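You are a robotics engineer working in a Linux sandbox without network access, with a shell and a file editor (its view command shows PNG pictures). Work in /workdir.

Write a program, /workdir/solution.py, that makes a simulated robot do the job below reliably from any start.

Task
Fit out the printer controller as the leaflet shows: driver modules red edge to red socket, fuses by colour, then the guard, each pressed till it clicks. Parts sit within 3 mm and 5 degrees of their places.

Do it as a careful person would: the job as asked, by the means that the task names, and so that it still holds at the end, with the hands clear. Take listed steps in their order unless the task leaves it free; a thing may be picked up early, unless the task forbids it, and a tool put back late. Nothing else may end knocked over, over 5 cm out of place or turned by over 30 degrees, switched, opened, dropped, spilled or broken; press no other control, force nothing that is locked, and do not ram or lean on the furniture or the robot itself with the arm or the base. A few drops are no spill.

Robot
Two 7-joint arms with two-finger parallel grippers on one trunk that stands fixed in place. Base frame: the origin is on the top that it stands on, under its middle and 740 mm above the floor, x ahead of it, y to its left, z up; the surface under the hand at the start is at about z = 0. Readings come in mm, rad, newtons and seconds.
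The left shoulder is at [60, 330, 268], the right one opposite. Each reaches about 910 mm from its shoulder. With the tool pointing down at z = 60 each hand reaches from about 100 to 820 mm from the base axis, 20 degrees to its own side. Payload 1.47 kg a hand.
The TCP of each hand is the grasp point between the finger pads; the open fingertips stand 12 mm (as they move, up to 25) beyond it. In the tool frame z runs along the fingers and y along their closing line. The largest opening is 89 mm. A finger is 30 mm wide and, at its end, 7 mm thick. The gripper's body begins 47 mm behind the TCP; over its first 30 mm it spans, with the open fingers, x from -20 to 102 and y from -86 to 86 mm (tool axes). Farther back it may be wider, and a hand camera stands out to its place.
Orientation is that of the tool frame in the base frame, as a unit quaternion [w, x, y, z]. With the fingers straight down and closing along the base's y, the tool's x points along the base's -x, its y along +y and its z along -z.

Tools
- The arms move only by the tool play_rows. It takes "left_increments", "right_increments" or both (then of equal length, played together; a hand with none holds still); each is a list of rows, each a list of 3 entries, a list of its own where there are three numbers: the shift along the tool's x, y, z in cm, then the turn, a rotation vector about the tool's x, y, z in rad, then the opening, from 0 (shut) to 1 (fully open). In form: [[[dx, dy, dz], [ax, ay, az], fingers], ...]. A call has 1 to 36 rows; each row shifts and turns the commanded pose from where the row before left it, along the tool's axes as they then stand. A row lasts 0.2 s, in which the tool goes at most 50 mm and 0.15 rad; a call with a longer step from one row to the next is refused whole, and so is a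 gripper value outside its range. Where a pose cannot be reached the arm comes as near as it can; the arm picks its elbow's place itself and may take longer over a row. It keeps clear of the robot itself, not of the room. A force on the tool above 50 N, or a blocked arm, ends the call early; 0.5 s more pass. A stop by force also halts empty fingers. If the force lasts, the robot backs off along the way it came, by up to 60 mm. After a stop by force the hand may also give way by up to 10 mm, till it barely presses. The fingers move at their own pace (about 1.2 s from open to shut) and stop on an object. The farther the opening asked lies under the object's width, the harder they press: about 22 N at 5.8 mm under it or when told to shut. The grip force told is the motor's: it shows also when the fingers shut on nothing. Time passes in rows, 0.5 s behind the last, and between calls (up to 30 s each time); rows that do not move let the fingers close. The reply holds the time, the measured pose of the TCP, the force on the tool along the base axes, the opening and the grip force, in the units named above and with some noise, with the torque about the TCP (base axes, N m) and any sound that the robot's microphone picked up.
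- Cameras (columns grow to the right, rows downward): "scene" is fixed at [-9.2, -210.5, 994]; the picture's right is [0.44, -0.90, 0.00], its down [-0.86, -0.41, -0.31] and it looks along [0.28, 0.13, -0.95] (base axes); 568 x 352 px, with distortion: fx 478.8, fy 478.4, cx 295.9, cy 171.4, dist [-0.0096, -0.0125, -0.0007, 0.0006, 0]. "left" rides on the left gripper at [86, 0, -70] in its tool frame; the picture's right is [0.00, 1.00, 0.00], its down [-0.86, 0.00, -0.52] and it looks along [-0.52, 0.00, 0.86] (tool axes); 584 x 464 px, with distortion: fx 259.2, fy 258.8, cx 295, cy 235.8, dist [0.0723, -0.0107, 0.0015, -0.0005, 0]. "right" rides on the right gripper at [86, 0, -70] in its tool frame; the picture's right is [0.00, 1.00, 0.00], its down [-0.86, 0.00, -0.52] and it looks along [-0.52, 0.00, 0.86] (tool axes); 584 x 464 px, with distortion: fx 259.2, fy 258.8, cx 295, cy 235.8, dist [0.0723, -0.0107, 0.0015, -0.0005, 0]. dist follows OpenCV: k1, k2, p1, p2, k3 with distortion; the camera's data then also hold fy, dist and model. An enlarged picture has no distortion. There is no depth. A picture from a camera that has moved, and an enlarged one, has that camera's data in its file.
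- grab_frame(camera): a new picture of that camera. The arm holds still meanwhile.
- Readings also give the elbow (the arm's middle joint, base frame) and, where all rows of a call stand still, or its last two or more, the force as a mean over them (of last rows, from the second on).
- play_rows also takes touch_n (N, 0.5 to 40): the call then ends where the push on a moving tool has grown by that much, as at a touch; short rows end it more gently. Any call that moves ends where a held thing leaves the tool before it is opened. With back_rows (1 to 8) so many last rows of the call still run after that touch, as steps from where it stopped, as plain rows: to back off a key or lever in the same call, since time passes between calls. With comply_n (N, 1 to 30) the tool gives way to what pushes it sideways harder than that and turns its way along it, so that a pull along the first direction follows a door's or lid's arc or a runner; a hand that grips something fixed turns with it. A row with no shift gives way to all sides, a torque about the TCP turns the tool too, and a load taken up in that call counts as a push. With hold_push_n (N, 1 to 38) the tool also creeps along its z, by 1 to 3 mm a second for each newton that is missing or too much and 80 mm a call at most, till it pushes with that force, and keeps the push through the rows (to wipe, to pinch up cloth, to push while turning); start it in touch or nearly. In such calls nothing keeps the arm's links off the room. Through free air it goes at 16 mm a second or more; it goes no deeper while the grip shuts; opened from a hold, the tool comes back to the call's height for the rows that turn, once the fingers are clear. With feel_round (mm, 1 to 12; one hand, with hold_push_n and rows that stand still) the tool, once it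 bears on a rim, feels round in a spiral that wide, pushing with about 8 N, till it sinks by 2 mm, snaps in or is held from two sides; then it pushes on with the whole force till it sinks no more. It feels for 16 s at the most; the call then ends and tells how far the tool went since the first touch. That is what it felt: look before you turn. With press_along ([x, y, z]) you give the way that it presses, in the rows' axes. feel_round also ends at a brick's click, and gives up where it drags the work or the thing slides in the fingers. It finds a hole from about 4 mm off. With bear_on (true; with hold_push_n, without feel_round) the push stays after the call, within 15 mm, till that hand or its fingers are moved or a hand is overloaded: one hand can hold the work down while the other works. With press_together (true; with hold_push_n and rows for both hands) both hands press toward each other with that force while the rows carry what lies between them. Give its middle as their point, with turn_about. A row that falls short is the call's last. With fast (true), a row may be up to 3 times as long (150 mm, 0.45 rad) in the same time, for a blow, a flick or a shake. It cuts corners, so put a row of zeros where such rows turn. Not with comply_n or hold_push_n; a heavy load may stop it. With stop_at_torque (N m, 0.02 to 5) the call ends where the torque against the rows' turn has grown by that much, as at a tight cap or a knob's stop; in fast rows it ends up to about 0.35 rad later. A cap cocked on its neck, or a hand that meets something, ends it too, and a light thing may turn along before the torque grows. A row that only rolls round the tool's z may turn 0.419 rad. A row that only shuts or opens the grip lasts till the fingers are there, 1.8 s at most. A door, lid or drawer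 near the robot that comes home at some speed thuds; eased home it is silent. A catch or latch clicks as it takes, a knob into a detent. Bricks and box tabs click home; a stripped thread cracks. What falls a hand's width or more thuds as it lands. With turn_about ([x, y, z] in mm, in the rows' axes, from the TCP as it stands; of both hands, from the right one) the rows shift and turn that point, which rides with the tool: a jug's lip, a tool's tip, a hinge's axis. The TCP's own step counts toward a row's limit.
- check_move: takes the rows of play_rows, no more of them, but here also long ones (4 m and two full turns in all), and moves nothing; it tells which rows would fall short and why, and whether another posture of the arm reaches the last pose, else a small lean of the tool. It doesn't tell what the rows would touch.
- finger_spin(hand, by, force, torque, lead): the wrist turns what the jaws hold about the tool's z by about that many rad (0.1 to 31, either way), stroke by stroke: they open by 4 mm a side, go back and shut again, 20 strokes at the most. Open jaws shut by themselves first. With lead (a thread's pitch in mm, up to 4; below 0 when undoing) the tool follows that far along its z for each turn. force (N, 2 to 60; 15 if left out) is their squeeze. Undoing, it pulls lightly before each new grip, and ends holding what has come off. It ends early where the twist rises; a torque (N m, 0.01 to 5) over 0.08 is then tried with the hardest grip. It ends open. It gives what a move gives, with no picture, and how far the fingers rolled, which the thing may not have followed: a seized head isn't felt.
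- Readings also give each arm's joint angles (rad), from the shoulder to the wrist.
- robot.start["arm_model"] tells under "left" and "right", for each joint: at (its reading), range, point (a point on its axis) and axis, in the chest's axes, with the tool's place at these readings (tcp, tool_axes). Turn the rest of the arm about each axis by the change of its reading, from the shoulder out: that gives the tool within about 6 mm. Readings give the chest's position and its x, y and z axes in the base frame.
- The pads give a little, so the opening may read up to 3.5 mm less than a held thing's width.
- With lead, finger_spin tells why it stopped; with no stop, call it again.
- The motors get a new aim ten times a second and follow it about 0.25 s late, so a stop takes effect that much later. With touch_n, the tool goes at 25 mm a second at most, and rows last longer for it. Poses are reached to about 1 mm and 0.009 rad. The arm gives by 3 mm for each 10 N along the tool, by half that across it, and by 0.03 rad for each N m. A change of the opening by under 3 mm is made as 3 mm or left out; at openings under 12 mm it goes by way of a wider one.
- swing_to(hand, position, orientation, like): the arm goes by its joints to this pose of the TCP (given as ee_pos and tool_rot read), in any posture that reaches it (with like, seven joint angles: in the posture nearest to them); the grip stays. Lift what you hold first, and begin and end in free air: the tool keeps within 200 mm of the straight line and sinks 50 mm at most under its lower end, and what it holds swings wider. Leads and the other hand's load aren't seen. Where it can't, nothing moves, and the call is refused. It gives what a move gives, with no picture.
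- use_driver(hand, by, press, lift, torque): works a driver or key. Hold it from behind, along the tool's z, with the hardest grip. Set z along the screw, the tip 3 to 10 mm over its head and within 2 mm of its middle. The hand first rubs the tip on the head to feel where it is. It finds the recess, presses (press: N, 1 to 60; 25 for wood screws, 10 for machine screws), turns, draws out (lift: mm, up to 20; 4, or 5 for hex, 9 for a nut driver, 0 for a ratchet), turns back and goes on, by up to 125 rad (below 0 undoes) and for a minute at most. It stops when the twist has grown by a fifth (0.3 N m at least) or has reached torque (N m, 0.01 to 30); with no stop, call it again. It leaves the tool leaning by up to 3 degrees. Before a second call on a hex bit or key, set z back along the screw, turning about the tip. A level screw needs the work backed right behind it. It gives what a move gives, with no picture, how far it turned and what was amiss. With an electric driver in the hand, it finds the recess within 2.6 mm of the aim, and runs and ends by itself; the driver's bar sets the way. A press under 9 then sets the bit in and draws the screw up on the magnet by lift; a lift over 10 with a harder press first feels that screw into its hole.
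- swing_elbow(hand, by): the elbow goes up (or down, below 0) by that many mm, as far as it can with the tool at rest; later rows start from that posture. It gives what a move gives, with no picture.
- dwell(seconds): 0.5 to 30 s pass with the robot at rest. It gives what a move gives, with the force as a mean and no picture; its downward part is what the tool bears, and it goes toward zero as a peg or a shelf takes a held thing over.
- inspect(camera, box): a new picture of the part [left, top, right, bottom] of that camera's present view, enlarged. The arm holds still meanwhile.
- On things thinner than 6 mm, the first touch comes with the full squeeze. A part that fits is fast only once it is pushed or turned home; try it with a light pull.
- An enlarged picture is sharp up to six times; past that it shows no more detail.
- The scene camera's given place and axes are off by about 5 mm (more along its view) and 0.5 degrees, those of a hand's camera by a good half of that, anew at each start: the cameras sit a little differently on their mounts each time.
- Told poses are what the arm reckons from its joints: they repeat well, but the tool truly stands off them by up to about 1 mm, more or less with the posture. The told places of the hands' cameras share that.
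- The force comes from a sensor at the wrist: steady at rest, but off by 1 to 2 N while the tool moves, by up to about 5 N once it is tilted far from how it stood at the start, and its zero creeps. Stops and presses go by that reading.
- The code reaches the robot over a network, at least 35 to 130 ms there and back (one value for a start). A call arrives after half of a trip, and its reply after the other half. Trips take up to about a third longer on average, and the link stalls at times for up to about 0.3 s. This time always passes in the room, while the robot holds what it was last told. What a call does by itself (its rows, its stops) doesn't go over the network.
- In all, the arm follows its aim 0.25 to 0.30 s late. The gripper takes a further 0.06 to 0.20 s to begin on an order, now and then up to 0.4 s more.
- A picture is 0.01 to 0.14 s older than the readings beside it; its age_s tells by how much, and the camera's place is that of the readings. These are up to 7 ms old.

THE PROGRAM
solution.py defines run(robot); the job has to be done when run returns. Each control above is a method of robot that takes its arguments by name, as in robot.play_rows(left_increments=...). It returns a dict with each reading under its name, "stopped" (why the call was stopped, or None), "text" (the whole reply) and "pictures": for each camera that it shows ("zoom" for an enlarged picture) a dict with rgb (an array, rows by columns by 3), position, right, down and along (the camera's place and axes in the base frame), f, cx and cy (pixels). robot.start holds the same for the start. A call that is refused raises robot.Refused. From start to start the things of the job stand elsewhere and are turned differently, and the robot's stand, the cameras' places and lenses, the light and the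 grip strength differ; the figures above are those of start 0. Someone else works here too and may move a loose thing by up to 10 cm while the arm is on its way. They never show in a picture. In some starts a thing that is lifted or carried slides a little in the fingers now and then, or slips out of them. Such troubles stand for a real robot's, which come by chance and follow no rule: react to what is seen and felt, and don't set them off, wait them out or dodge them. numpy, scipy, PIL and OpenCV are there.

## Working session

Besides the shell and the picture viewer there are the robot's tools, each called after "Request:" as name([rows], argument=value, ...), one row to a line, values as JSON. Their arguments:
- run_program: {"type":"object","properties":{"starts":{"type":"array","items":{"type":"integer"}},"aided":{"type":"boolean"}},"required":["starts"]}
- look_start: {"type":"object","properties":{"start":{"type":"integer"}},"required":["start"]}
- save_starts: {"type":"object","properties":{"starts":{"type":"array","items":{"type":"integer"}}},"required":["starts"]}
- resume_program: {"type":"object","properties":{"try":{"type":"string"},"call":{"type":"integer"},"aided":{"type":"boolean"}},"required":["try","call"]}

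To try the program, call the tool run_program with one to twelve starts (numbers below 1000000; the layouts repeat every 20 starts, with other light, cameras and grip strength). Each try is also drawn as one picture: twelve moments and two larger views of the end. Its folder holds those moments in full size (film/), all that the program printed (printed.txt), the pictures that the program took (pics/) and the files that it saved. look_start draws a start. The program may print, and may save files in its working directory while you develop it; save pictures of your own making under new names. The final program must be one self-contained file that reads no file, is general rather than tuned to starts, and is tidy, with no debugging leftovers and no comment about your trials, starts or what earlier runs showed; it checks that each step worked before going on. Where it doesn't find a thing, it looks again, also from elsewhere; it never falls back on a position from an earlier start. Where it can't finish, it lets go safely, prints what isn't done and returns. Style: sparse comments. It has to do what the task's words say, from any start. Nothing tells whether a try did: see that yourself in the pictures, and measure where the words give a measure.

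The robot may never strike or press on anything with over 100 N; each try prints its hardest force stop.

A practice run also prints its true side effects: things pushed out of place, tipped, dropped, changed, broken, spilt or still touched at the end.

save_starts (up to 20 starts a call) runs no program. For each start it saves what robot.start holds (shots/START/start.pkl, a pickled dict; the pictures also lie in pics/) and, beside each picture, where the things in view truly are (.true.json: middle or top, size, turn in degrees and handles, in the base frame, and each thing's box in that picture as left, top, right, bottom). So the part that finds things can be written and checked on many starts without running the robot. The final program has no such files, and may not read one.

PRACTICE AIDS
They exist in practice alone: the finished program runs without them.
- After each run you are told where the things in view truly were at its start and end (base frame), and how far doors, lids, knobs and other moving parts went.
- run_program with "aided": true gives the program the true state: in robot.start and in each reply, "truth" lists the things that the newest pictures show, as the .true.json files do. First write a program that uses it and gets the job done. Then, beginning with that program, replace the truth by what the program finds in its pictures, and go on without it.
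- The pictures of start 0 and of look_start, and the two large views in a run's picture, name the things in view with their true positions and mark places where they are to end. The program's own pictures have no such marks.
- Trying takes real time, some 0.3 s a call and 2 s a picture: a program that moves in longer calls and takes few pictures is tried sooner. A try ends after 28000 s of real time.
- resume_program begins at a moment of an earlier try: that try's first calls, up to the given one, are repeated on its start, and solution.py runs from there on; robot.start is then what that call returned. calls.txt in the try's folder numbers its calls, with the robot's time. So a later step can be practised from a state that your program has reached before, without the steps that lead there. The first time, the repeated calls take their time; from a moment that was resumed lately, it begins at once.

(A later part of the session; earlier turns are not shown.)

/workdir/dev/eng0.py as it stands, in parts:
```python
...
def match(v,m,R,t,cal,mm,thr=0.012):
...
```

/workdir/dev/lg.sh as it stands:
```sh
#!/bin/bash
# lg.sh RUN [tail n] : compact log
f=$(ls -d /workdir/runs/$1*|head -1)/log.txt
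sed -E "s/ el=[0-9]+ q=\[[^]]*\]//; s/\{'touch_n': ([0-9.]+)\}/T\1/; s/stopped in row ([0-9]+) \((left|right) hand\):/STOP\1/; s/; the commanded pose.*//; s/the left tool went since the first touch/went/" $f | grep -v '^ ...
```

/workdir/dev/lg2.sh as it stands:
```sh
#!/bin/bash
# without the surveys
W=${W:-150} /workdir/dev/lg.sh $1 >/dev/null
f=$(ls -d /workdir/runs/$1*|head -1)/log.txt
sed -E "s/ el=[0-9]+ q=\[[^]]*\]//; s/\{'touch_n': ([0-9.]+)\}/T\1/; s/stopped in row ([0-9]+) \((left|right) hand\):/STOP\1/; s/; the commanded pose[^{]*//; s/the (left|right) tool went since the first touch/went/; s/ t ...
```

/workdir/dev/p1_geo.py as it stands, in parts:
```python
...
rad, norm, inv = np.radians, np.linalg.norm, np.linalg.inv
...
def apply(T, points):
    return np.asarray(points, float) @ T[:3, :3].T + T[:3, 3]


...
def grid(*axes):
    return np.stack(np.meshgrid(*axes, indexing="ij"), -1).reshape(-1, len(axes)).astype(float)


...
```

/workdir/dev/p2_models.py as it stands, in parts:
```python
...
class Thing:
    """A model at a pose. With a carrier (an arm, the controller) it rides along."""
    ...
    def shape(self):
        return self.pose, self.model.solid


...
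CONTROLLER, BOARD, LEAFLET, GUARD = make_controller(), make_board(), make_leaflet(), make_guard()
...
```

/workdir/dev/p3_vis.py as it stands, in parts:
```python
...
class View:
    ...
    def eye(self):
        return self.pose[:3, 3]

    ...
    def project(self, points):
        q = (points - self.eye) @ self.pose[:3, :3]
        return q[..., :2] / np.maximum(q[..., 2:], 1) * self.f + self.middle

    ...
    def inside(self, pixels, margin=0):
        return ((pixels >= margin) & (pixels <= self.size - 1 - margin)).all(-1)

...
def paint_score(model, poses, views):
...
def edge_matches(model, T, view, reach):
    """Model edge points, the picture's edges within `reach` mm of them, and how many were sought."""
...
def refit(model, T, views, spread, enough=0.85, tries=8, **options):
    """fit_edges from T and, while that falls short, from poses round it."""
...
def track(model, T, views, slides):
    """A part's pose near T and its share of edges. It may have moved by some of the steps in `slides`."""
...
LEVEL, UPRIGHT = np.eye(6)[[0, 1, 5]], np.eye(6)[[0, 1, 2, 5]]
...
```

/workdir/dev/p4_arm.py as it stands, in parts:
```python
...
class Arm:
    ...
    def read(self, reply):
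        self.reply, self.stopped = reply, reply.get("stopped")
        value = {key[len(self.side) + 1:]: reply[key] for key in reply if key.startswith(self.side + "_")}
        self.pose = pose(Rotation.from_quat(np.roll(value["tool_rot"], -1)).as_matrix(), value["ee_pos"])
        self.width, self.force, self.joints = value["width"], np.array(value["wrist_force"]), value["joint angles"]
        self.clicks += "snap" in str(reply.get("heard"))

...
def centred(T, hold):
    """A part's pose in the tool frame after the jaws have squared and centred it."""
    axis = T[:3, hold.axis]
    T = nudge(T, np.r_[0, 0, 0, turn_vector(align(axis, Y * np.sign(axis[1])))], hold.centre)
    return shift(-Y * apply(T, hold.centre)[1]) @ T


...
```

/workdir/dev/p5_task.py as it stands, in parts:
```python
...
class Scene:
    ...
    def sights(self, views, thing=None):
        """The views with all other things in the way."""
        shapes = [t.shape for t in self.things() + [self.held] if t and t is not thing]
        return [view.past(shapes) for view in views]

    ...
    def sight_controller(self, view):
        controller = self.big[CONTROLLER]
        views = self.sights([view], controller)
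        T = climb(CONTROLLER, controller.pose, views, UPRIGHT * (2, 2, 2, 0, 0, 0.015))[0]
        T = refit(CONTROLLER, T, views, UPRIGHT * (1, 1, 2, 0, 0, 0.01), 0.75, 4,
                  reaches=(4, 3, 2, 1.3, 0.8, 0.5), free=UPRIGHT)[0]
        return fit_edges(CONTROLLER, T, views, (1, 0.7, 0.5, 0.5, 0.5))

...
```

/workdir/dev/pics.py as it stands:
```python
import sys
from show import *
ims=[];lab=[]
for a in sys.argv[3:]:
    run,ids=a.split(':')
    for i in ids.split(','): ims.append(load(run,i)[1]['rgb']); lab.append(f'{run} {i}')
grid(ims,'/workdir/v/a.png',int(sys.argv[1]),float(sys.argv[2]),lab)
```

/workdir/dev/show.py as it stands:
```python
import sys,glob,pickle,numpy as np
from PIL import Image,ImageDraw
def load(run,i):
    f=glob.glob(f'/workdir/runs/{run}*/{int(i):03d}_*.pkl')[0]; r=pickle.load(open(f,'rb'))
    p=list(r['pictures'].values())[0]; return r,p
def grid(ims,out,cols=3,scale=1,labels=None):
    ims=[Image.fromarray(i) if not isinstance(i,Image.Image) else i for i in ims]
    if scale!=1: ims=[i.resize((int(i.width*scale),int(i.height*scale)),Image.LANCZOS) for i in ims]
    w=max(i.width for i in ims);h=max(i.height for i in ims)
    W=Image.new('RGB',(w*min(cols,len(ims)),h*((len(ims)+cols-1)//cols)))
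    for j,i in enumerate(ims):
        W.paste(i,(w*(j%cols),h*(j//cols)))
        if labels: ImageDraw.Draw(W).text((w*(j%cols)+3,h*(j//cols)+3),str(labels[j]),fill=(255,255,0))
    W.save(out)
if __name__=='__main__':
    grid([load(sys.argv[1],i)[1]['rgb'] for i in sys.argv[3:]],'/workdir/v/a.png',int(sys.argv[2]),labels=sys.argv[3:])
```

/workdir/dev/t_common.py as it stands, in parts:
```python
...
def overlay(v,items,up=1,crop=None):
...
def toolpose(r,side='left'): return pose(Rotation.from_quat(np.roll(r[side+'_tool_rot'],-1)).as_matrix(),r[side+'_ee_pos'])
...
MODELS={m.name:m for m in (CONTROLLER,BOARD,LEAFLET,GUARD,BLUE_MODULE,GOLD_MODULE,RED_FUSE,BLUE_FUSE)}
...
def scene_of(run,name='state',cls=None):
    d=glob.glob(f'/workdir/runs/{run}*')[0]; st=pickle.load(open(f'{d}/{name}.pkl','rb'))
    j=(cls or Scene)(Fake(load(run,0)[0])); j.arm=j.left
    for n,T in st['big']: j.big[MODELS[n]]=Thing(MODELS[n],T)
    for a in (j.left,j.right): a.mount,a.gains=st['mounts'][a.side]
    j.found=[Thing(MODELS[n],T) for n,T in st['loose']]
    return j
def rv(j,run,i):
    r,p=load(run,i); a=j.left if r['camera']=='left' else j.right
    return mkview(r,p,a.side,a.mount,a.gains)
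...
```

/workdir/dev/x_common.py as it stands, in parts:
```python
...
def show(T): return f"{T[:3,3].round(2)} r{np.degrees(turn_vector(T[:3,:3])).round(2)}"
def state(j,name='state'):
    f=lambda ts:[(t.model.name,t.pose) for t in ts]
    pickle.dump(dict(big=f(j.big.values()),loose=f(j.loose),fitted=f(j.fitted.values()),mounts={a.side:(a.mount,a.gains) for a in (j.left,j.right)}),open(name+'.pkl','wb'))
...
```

```bash
cd /workdir/dev; ./lg2.sh 019_start23 | awk '/red fuse at/{s=1} s' | grep -v -E "locate" | head -42; ./lg2.sh 019_start27 | grep -E "^< plan|TROUBLE" | tail -32 | cut -c1-130;  python3 pics.py 4 0.8 019_start22:91,105,146,149 019_start24:176,177,178,179
```

```text
< plan 2s red fuse at [351. -2. 24.] tilt 0 -> seat axis 1 w 5.4 open 14.4 lean 0 twist -36 hold at [ 0. 0. 21.1] phi 0
[322] l 11 p=[350.9, -2.7, 80.5] w=14.0/0 F=[0.1, 0.3, -0.5] 
[323] l 4 T5 p=[351.0, -3.1, 72.9] w=14.0/0 F=[0.1, 0.6, -0.7] 
 track red fuse 0.83 d=[ 0.01 -0.03 -0.02] 0.2deg zoom#68
[325] l 6 T4 p=[351.3, -2.9, 57.4] w=14.0/0 F=[0.2, 0.9, -0.3] 
[327] l 13 T3.5 p=[350.2, -2.1, 47.3] w=14.0/0 F=[0.0, 0.6, -0.3] 
[328] l 4 p=[350.2, -2.1, 47.3] w=5.2/27 F=[0.1, 0.5, -0.4] 
[329] l 7 p=[350.4, -2.6, 73.0] w=5.2/27 F=[-0.1, 0.8, -0.9] 
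[330] l 5 p=[350.3, -2.6, 92.4] w=5.2/27 F=[0.3, 0.6, -1.0] 
 track red fuse 0.87 d=[ 0.03 -0.06 -0.06] 0.3deg zoom#69
< check_held 1s G [ 0.2 0. 20.8] turned 0.1
[334] l 12 p=[315.4, -239.2, 132.3] w=5.2/27 F=[0.0, 0.7, -0.6] 
[335] l 7 T5 p=[315.5, -238.9, 107.5] w=5.2/26 F=[0.0, 0.7, -0.3] 
 track red fuse 0.59 d=[ 0.04 -0.05 -0.03] 0.4deg zoom#70
< check_held 0s G [ 0.2 0. 20.8] turned 0.1
 refit controller 0.76 d=[0.08 0.22 0.02] 0.1deg zoom#70
[337] l 7 T4 p=[315.6, -238.6, 88.5] w=5.2/26 F=[-0.1, 0.6, -0.4] 
 track red fuse 0.90 d=[-0.01 -0.04 -0.04] 0.1deg zoom#71
< check_held 0s G [ 0.2 0. 20.8] turned 0.1
 refit controller 0.79 d=[ 0.12 -0.13 -0.16] 0.0deg zoom#71
< line_up 7s miss [ 0.22 -0.31 -10.5 ] 0.4deg
 height 10.50
[339] l 14 T3.5 p=[315.2, -239.7, 84.4] w=5.2/26 F=[-0.2, 0.2, 0.6] STOP8
[340] l 3 p=[315.2, -239.7, 84.5] w=5.2/26 F=[-0.1, 0.4, 0.5] 
[341] l 3 p=[315.6, -239.2, 85.3] w=5.2/26 F=[-0.1, 0.9, 0.5] 
[342] l 3 p=[315.6, -239.2, 85.3] w=5.2/26 F=[-0.4, 0.8, 0.2] 
 height 7.30
[343] l 10 PUSH20 p=[317.7, -240.2, 80.6] w=5.5/26 F=[-6.0, 7.1, 10.4] {'went': [2.3, -0.3, -3.6]}
 track red fuse 0.42 d=[ 0.64 2.77 -3.99] 0.3deg zoom#72
< check_held 1s G [-2.7 0.1 24.8] turned 0.3
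[345] l 4 p=[317.5, -240.1, 80.6] w=14.0/0 F=[0.1, 0.7, -0.5] 
[346] l 7 p=[320.9, -239.1, 100.0] w=14.0/0 F=[0.1, 0.8, -0.8] 
< insert 43s 
 refit controller 0.78 d=[-0.09 0.02 0.12] 0.0deg zoom#74
 track red fuse 0.86 d=[ 0.18 -0.08 3.61] 1.3deg zoom#74
< is_home 6s False off [-0.13 -0.13 3.63] tilt 1.3
[354] l 11 p=[316.3, -239.1, 119.8] w=0.0/22 F=[-0.1, 0.6, -0.2] 
[355] l 7 T5 p=[315.8, -238.7, 96.5] w=0.0/23 F=[-0.2, 0.8, -0.5] 
[356] l 13 T3.5 p=[316.4, -239.2, 88.6] w=0.0/22 F=[0.1, 0.8, 0.7] STOP13
[357] l 3 p=[316.4, -239.3, 88.6] w=0.0/22 F=[0.0, 0.9, 0.2] 
[358] l 14 PUSH28 p=[327.1, -242.6, 85.9] w=0.0/23 F=[6.9, 7.4, 26.5] 
[359] l 8 p=[316.2, -239.5, 84.8] w=0.0/23 F=[-0.3, 0.5, -0.4] {'heard': 'thud'}
< plan 1s NONE
< plan 2s blue fuse at [392. 292. 3.] tilt 87 -> lay axis 0 w 19.2 open 28.2 lean 2 twist 79 hold at [ 0. 0. 23.7] phi 85
< plan 1s NONE
< plan 2s blue fuse at [389. 290. 3.] tilt 88 -> lay axis 0 w 19.2 open 28.2 lean 3 twist 99 hold at [ 5. 0. 23.7] phi 85
< plan 1s NONE
< plan 3s blue fuse at [391. 278. 3.] tilt 86 -> lay axis 0 w 19.2 open 28.2 lean 1 twist 100 hold at [-9. 0. 23.7] phi 85
< plan 1s NONE
< plan 3s blue fuse at [438. 292. 3.] tilt 87 -> lay axis 0 w 19.2 open 28.2 lean 3 twist -102 hold at [ 5. 0. 23.7] phi 90
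< plan 1s NONE
< plan 2s blue fuse at [390. 280. 3.] tilt 86 -> lay axis 0 w 19.2 open 28.2 lean 4 twist -78 hold at [-5. 0. 23.7] phi 90
< plan 1s NONE
< plan 3s blue fuse at [392. 290. 3.] tilt 87 -> lay axis 0 w 19.2 open 23.7 lean 2 twist -102 hold at [-5. 0. 23.] phi 85
< plan 1s NONE
< plan 2s blue fuse at [392. 291. 3.] tilt 87 -> lay axis 0 w 19.2 open 28.2 lean 2 twist 78 hold at [ 0. 0. 23.7] phi 85
< plan 1s NONE
< plan 3s blue fuse at [390. 279. 3.] tilt 86 -> lay axis 0 w 19.2 open 28.2 lean 1 twist -78 hold at [-5. 0. 23.7] phi 85
< plan 1s NONE
< plan 2s blue fuse at [392. 291. 2.] tilt 87 -> lay axis 0 w 19.2 open 28.2 lean 2 twist 78 hold at [-5. 0. 24.5] phi 85
< plan 1s NONE
< plan 3s blue fuse at [392. 291. 3.] tilt 87 -> lay axis 0 w 19.2 open 28.2 lean 2 twist 79 hold at [ 0. 0. 23.7] phi 85
< plan 1s NONE
< plan 2s blue fuse at [390. 291. 2.] tilt 87 -> lay axis 0 w 19.2 open 23.7 lean 2 twist 100 hold at [ 5. 0. 24.5] phi 85
< plan 1s NONE
< plan 2s blue fuse at [389. 290. 3.] tilt 87 -> lay axis 0 w 19.2 open 28.2 lean 2 twist -80 hold at [-5. 0. 23.7] phi 85
< plan 1s NONE
< plan 2s blue fuse at [387. 277. 2.] tilt 88 -> lay axis 0 w 19.2 open 28.2 lean 3 twist 82 hold at [ 0. 0. 24.5] phi 90
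< plan 1s NONE
< plan 3s blue fuse at [390. 279. 3.] tilt 86 -> lay axis 0 w 19.2 open 28.2 lean 16 twist -79 hold at [ 9. 0. 24.5] phi 70
< plan 1s NONE
< plan 3s blue fuse at [392. 290. 3.] tilt 87 -> lay axis 0 w 19.2 open 28.2 lean 3 twist 79 hold at [ 0. 0. 25.2] phi 90
!!! TROUBLE in pick: the fingers did not close squarely on the blue fuse z#222
< plan 2s red fuse at [302. -30. 7.] tilt 102 -> lay axis 2 w 19.0 open 28.0 lean 28 twist -111 hold at [-9. 0. 24.5] phi 90
```

View /workdir/v/a.png

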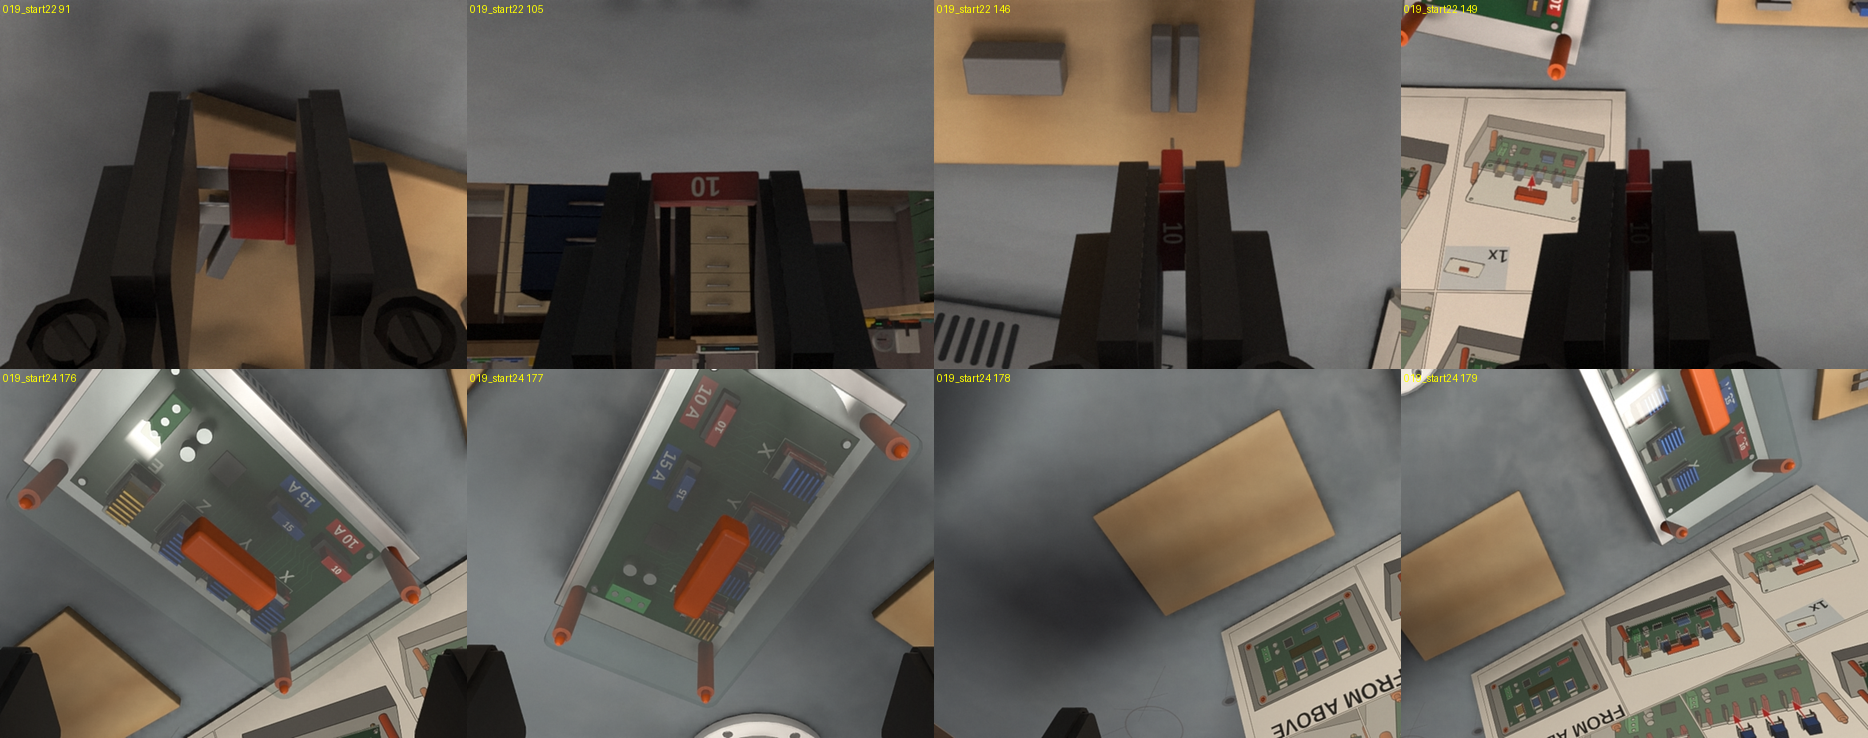

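```bash
cd /workdir/dev; cat > t_bias.py <<'E'
from t_common import *
import re
for run in sys.argv[1:]:
  for d in sorted(glob.glob(f'/workdir/runs/{run}*')):
    L=open(d+'/log.txt').read().split('\n'); rn=d.split('/')[-1]
    for i,l in enumerate(L):
        m=re.match(r'\s+track (\w+ \w+) .*zoom#(\d+)',l)
        if m: name,z=m[1],int(m[2])
        m=re.search(r't=([\d.]+) p=(\[.*?\])',l)
        if m and 'feel_round' not in l: p=np.array(eval(m[2])); t=float(m[1])
        if l.startswith('< line_up'): miss=np.array(re.search(r'\[(.*)\]',l)[1].split(),float); want=p+miss
        if l.startswith('   height'): h=l.split()[1]
        if 'feel_round' in l:
            q=np.array(eval(m[2])); R=toolpose(load(rn,z)[0],load(rn,z)[0]['camera'])[:3,:3]
            print(d[-8:],f'{name:12s}',h,'touch-want',((p-want)@R)[:2].round(1),'end-want tool',((q-want)@R).round(1),'world',(q-want)[:2].round(1),f'{float(m[1])-t:.1f}s','snap' in l)
E
python3 t_bias.py 019; grep -n -E "^ *34[2-4]" ../runs/019_start23/calls.txt | cut -c1-300
```

```text
9_start0 blue module  7.56 touch-want [ 0.8 -0.7] end-want tool [ 0.2 -0.1  0.1] world [ 0.2 -0.2] 6.0s True
9_start0 blue module  6.95 touch-want [ 0.4 -0.2] end-want tool [-1.4 -0.   1.5] world [-0.2  1.4] 7.5s True
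9_start0 blue module  6.42 touch-want [ 0.2 -0.2] end-want tool [ 1.8 -0.3  0.3] world [ 0.5 -1.7] 12.2s True
_start22 blue module  7.72 touch-want [-0.2 -0.6] end-want tool [0.7 0.3 1.8] world [-0.7  0.5] 11.1s True
_start22 blue module  6.72 touch-want [-1.   0.5] end-want tool [-0.4 -0.4  1.2] world [-0.4  0.5] 4.8s True
_start22 blue module  6.44 touch-want [-0.6  0.1] end-want tool [ 0.2 -0.1  0.4] world [0.2 0.1] 7.8s True
_start22 gold module  6.71 touch-want [0.1 0.1] end-want tool [ 0.1 -0.1  0.8] world [0.1 0.1] 6.4s True
_start23 blue module  6.84 touch-want [-0.  -0.4] end-want tool [0.1 0.2 0.2] world [0.2 0.1] 6.8s True
_start23 blue module  5.82 touch-want [-0.1  0.1] end-want tool [ 0.9 -1.1  1.1] world [-0.9  1.1] 9.3s True
_start23 blue module  7.16 touch-want [ 0.3 -0. ] end-want tool [ 0.  -0.3  0.6] world [ 0.3 -0.1] 7.8s True
_start23 gold module  5.72 touch-want [0.2 0.7] end-want tool [ 1.3 -0.3  0.7] world [0.  1.4] 7.3s True
_start23 red fuse     7.30 touch-want [0.3 0.1] end-want tool [ 0.8 -2.2 -2.6] world [ 1.9 -1.3] 17.2s False
_start24 blue module  5.90 touch-want [ 0.6 -0. ] end-want tool [ 1.3 -0.4  1.8] world [1.3 0.5] 6.0s True
_start24 blue module  8.02 touch-want [0.5 0.1] end-want tool [ 1.3 -0.1  0.4] world [-1.3 -0.2] 6.8s True
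_start24 blue module  6.63 touch-want [-0.1  0. ] end-want tool [-0.4 -0.   0.6] world [0.4 0. ] 5.1s True
_start24 gold module  6.59 touch-want [-0.3 -0.3] end-want tool [-0.7 -0.3  1.1] world [-0.7  0.2] 5.2s True
_start24 red fuse     6.67 touch-want [-0.8 -0.3] end-want tool [0.1 0.  0.2] world [-0.1  0. ] 6.9s True
_start24 blue fuse    6.92 touch-want [-0.  -0.3] end-want tool [-0.1 -0.6  0.6] world [ 0.1 -0.6] 6.3s True
_start24 orange guard 2.74 touch-want [ 0.  -0.1] end-want tool [-1.9  3.1 -0.1] world [-1.6 -3.2] 13.4s True
_start25 blue module  6.36 touch-want [-0.3 -0.3] end-want tool [0.8 2.4 0.3] world [-2.5  0.3] 5.6s True
_start25 blue module  5.31 touch-want [ 0.4 -0.2] end-want tool [3.5 0.3 3.8] world [-1.8 -3. ] 5.3s False
_start25 blue module  4.88 touch-want [ 0.4 -0.3] end-want tool [ 4.  -1.1  5. ] world [-0.8 -4.1] 6.0s False
_start25 blue module  5.95 touch-want [ 0.4 -0. ] end-want tool [-0.3  2.6  1.6] world [-2.3  1.4] 10.9s True
_start27 blue module  7.54 touch-want [-0.2 -0.1] end-want tool [-0.1 -0.1 -0.1] world [0.2 0.1] 7.7s True
_start27 blue module  8.07 touch-want [ 1.1 -0.9] end-want tool [ 1.2  0.1 -0. ] world [-0.4 -1.2] 8.7s True
_start27 blue module  7.38 touch-want [ 0.2 -0.2] end-want tool [-0.1  0.4 -2.4] world [-0.4  0.3] 17.2s False
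_start27 blue module  6.72 touch-want [-0.3 -0.4] end-want tool [-0.9  0.3  1.1] world [-0.1  1. ] 7.5s True
_start27 gold module  7.76 touch-want [0.1 0.3] end-want tool [-2.7  0.6 -1.8] world [0.  2.7] 9.5s False
342:342 627.0 s play_rows
343:343 644.2 s play_rows
344:344 644.3 s inspect
```

```bash
cd /workdir/dev; cat > t_hand.py <<'E'
from t_common import *
# t_hand.py RUN model plan:zoom:px,py,pz ...   (grip pose p = tool position at the grip)
run=sys.argv[1]; ims=[]
for a in sys.argv[2:]:
    name,plan,z,p=a.split(':'); j=scene_of(run,'plan'+plan); m=MODELS[name]; z=int(z)
    part=[t for t in j.found if t.model is m][0]
    v=rv(j,run,z-1); T,sh=track(m,part.pose,[v],LEVEL*(2,2,0,0,0,.05)); ims.append(overlay(v,[(m,T)],2,.2))
    A=toolpose(load(run,z)[0]); A0=A.copy(); A0[:3,3]=eval(p)
    loc=inv(A0)@T; hold=max(m.holds,key=lambda h:abs(loc[1,h.axis])); loc=centred(loc,hold)
    x,y,zz=A[:3,:3].T; slides=np.array([[*(2*zz),0,0,0],[*(.8*x),0,0,0],[0,0,0,*(.08*y)]])
    v=rv(j,run,z); T,s2=track(m,A@loc,[v],slides); pts,at,n,sought=edge_matches(m,T,v,.3)
    im=overlay(v,[(m,T)],2)
    for q in (at+.5)*2-.5: cv2.circle(im,tuple(q.round().astype(int)),1,(255,255,0),-1)
    h,w=im.shape[:2]; ims.append(np.ascontiguousarray(im[int(h*.2):int(h*.8),int(w*.2):int(w*.8)])); print(a,sh,s2,len(at),sought,paint_score(m,T[None],[v]))
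mosaic(ims,'/workdir/v/a.png',3,.9)
E
python3 t_hand.py 019_start22 "red fuse:90:91:358.4,28.3,25.2" "red fuse:104:105:384.4,357.9,28.9" "red fuse:145:146:344.4,81.6,45.8"
```

```text
red fuse:90:91:358.4,28.3,25.2 0.7817258883248731 0.40350877192982454 134 155 [167.73873492]
red fuse:104:105:384.4,357.9,28.9 0.6326530612244898 0.5157894736842106 63 95 [45.96004106]
red fuse:145:146:344.4,81.6,45.8 0.7747747747747747 0.28378378378378377 52 72 [17.60492874]
```

View /workdir/v/a.png

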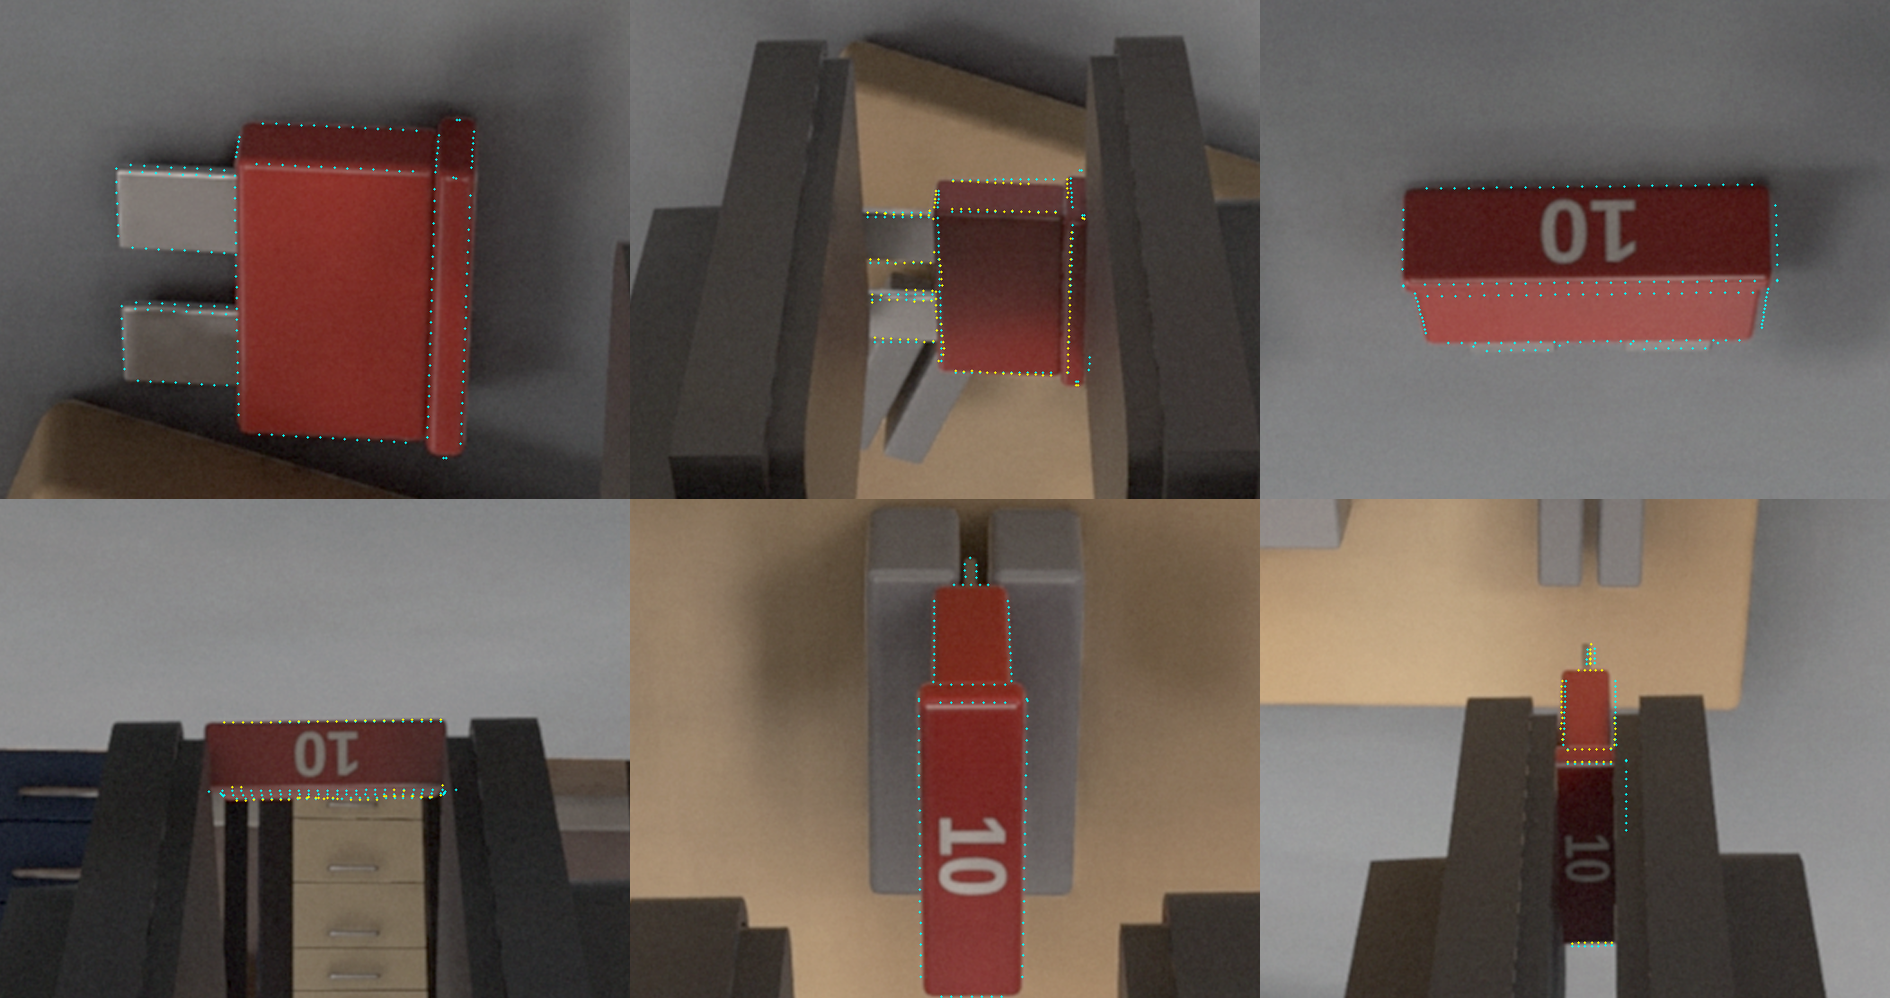

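```bash
cd /workdir/dev; cat > t_slip.py <<'E'
import re,sys,glob
for run in sys.argv[1:]:
  for d in sorted(glob.glob(f'/workdir/runs/{run}*')):
    out=[];cur=None
    for l in open(d+'/log.txt'):
        m=re.match(r'< plan \d+s (\w+) (\w+) .*-> (\w+) axis (\d) w ([\d.]+).*lean (\d+).*hold at \[(.*?)\]',l)
        if m: cur=f"{m[2][0]}{m[4]}{'p' if m[5]=='20.4' else ''}{m[3][:2]}{float(m[7].split()[0]):+.0f}"; t0=None
        m=re.search(r't=([\d.]+) .* w=([\d.]+)/(\d+)',l)
        if m and cur:
            if t0 is None and int(m[3])>10: t0=float(m[1]); F=m[3]
            elif t0 is not None and int(m[3])<3:
                out.append(f"{cur}/{float(m[1])-t0:.0f}s"+(f'**SLIP@{t0:.0f}' if 'left the tool' in l else '')); cur=None
    print(d[-11:],F,' '.join(out))
E
python3 t_slip.py 019
```

```text
/019_start0 18 m1se+0/28s m1st-9/19s m1se+0/28s m1pla+5/7s**SLIP@297 m1st-9/17s m1se+5/41s
019_start22 20 m2la+0/8s**SLIP@150 m1st-9/20s m1se+0/41s m1pla-5/18s m1st-5/19s m1se+0/20s m1st-9/20s m1se+0/29s m1st-9/23s m1se+0/29s f2la-9/41s f0st+9/6s**SLIP@930 f2la-12/3s**SLIP@1024 f2la-12/16s f0st-12/40s f1se+5/46s f0st-12/18s**SLIP@1356
019_start23 27 m1se+0/35s m1st-9/17s m1se+0/27s m1pla+0/17s m1st-9/17s m1se+0/33s m2la+9/18s m1st-9/19s m1se+0/26s f1se+0/37s
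019_start24 28 m1st-9/18s m1se+0/35s m2la+0/20s m1st-9/20s m1se-5/32s m1pla-5/17s m1st-9/19s m1se+0/28s m2la+9/20s m1st-9/21s m1se+0/8s**SLIP@701 m1se+5/31s f0la-9/18s f0st-12/40s f1se+0/31s f0la-5/19s f0st-12/26s f1se+0/32s g1se+0/4s**SLIP@1378 g1se+0/31s
019_start25 20 m1se+0/23s m2la+5/18s m1st-9/21s m1se+0/77s
019_start27 24 m1se+0/29s m1st-9/8s**SLIP@188 m1st-9/18s m1se+0/30s m1pla-5/18s m1st-9/19s m1se+5/77s m2la+5/17s m0st-5/20s m1se+0/29s f2la+5/18s f0la+0/16s f0la+5/16s f0la+0/18s f0la+5/15s f0la+0/19s f0la+0/18s f0la-5/15s f0la+0/15s f0la+5/18s f0la-9/20s f0la+5/20s f0la-5/18s f0la-5/15s f0la+0/19s f0la-5/21s f0la-5/15s f0la+0/16s f0la+5/15s f0la-5/18s f0la+0/16s f0la+9/19s f2la-9/19s
```

```bash
cd /workdir/dev; cat > t_haze.py <<'E'
from t_common import *
run='019_start24'; j=scene_of(run); j.arm=j.right; c=j.big[CONTROLLER]
st=pickle.load(open('/workdir/runs/019_start24/state.pkl','rb'))
for n,T in st['fitted']: j.fitted[len(j.fitted)]=Thing(MODELS[n],T,c)
for i in (176,177):
    v=j.sights([rv(j,run,i)],c)
    print(i,refit(CONTROLLER,c.pose,v,np.eye(6)*(2.5,2.5,.5,0,0,.01),.99,30,reaches=(2,1.3,.8,.5,.4),free=UPRIGHT,firmness=3)[1], show(j.sight_controller(rv(j,run,i))[0]))
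    P=apply(c.pose,grid(np.linspace(-70,70,15),(-8,-2,4),[0])); px=v[0].project(P); px=px[v[0].inside(px)].astype(int); rgb=v[0].rgb[px[:,1],px[:,0]]
    print(np.percentile((rgb[:,1]-rgb[:,[0,2]].max(1))/(rgb[:,1]+rgb[:,[0,2]].max(1)+10),[20,50,80]))
for i in (179,181,183,185,157):
    v=rv(j,run,i); P=apply(c.pose,grid(np.linspace(-70,70,15),(-8,-2,4),[0])); px=v.project(P); px=px[v.inside(px)].astype(int); rgb=v.rgb[px[:,1],px[:,0]]
    if len(px): print(i,len(px),np.percentile((rgb[:,1]-rgb[:,[0,2]].max(1))/(rgb[:,1]+rgb[:,[0,2]].max(1)+10),[20,50,80]))
    r,g,b=cv2.split(cv2.GaussianBlur(v.rgb,(0,0),1)); m=np.maximum(r,b); print('   table',np.percentile((g-m)/(g+m+10),[50,80,90]))
E
python3 t_haze.py; python3 pics.py 4 0.8 019_start24:156,157,180,181,182,183,184,185
```

```text
176 0.45274725274725275 [ 255.59 -159.25   39.76] r[  -0.03    0.21 -177.32]
[-0.00080175  0.00838464  0.03898482]
177 0.6029850746268657 [ 256.27 -158.86   39.96] r[   0.04    0.41 -177.33]
[0.00011526 0.01613912 0.02750281]
179 31 [0.00210631 0.01657018 0.04758509]
   table [-0.01490061 -0.00007009  0.00813378]
181 34 [-0.08825594 -0.04908736  0.05816764]
   table [-0.00490283  0.00003406  0.00232429]
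183 45 [0.00589342 0.01810554 0.04256398]
   table [-0.00706382  0.00020565  0.00275048]
185 45 [-0.06929206  0.04118516  0.06457295]
   table [-0.04337643 -0.00034349  0.00635325]
157 30 [0.04114804 0.08353542 0.16779524]
   table [-0.01941151  0.00014092  0.01489028]
```

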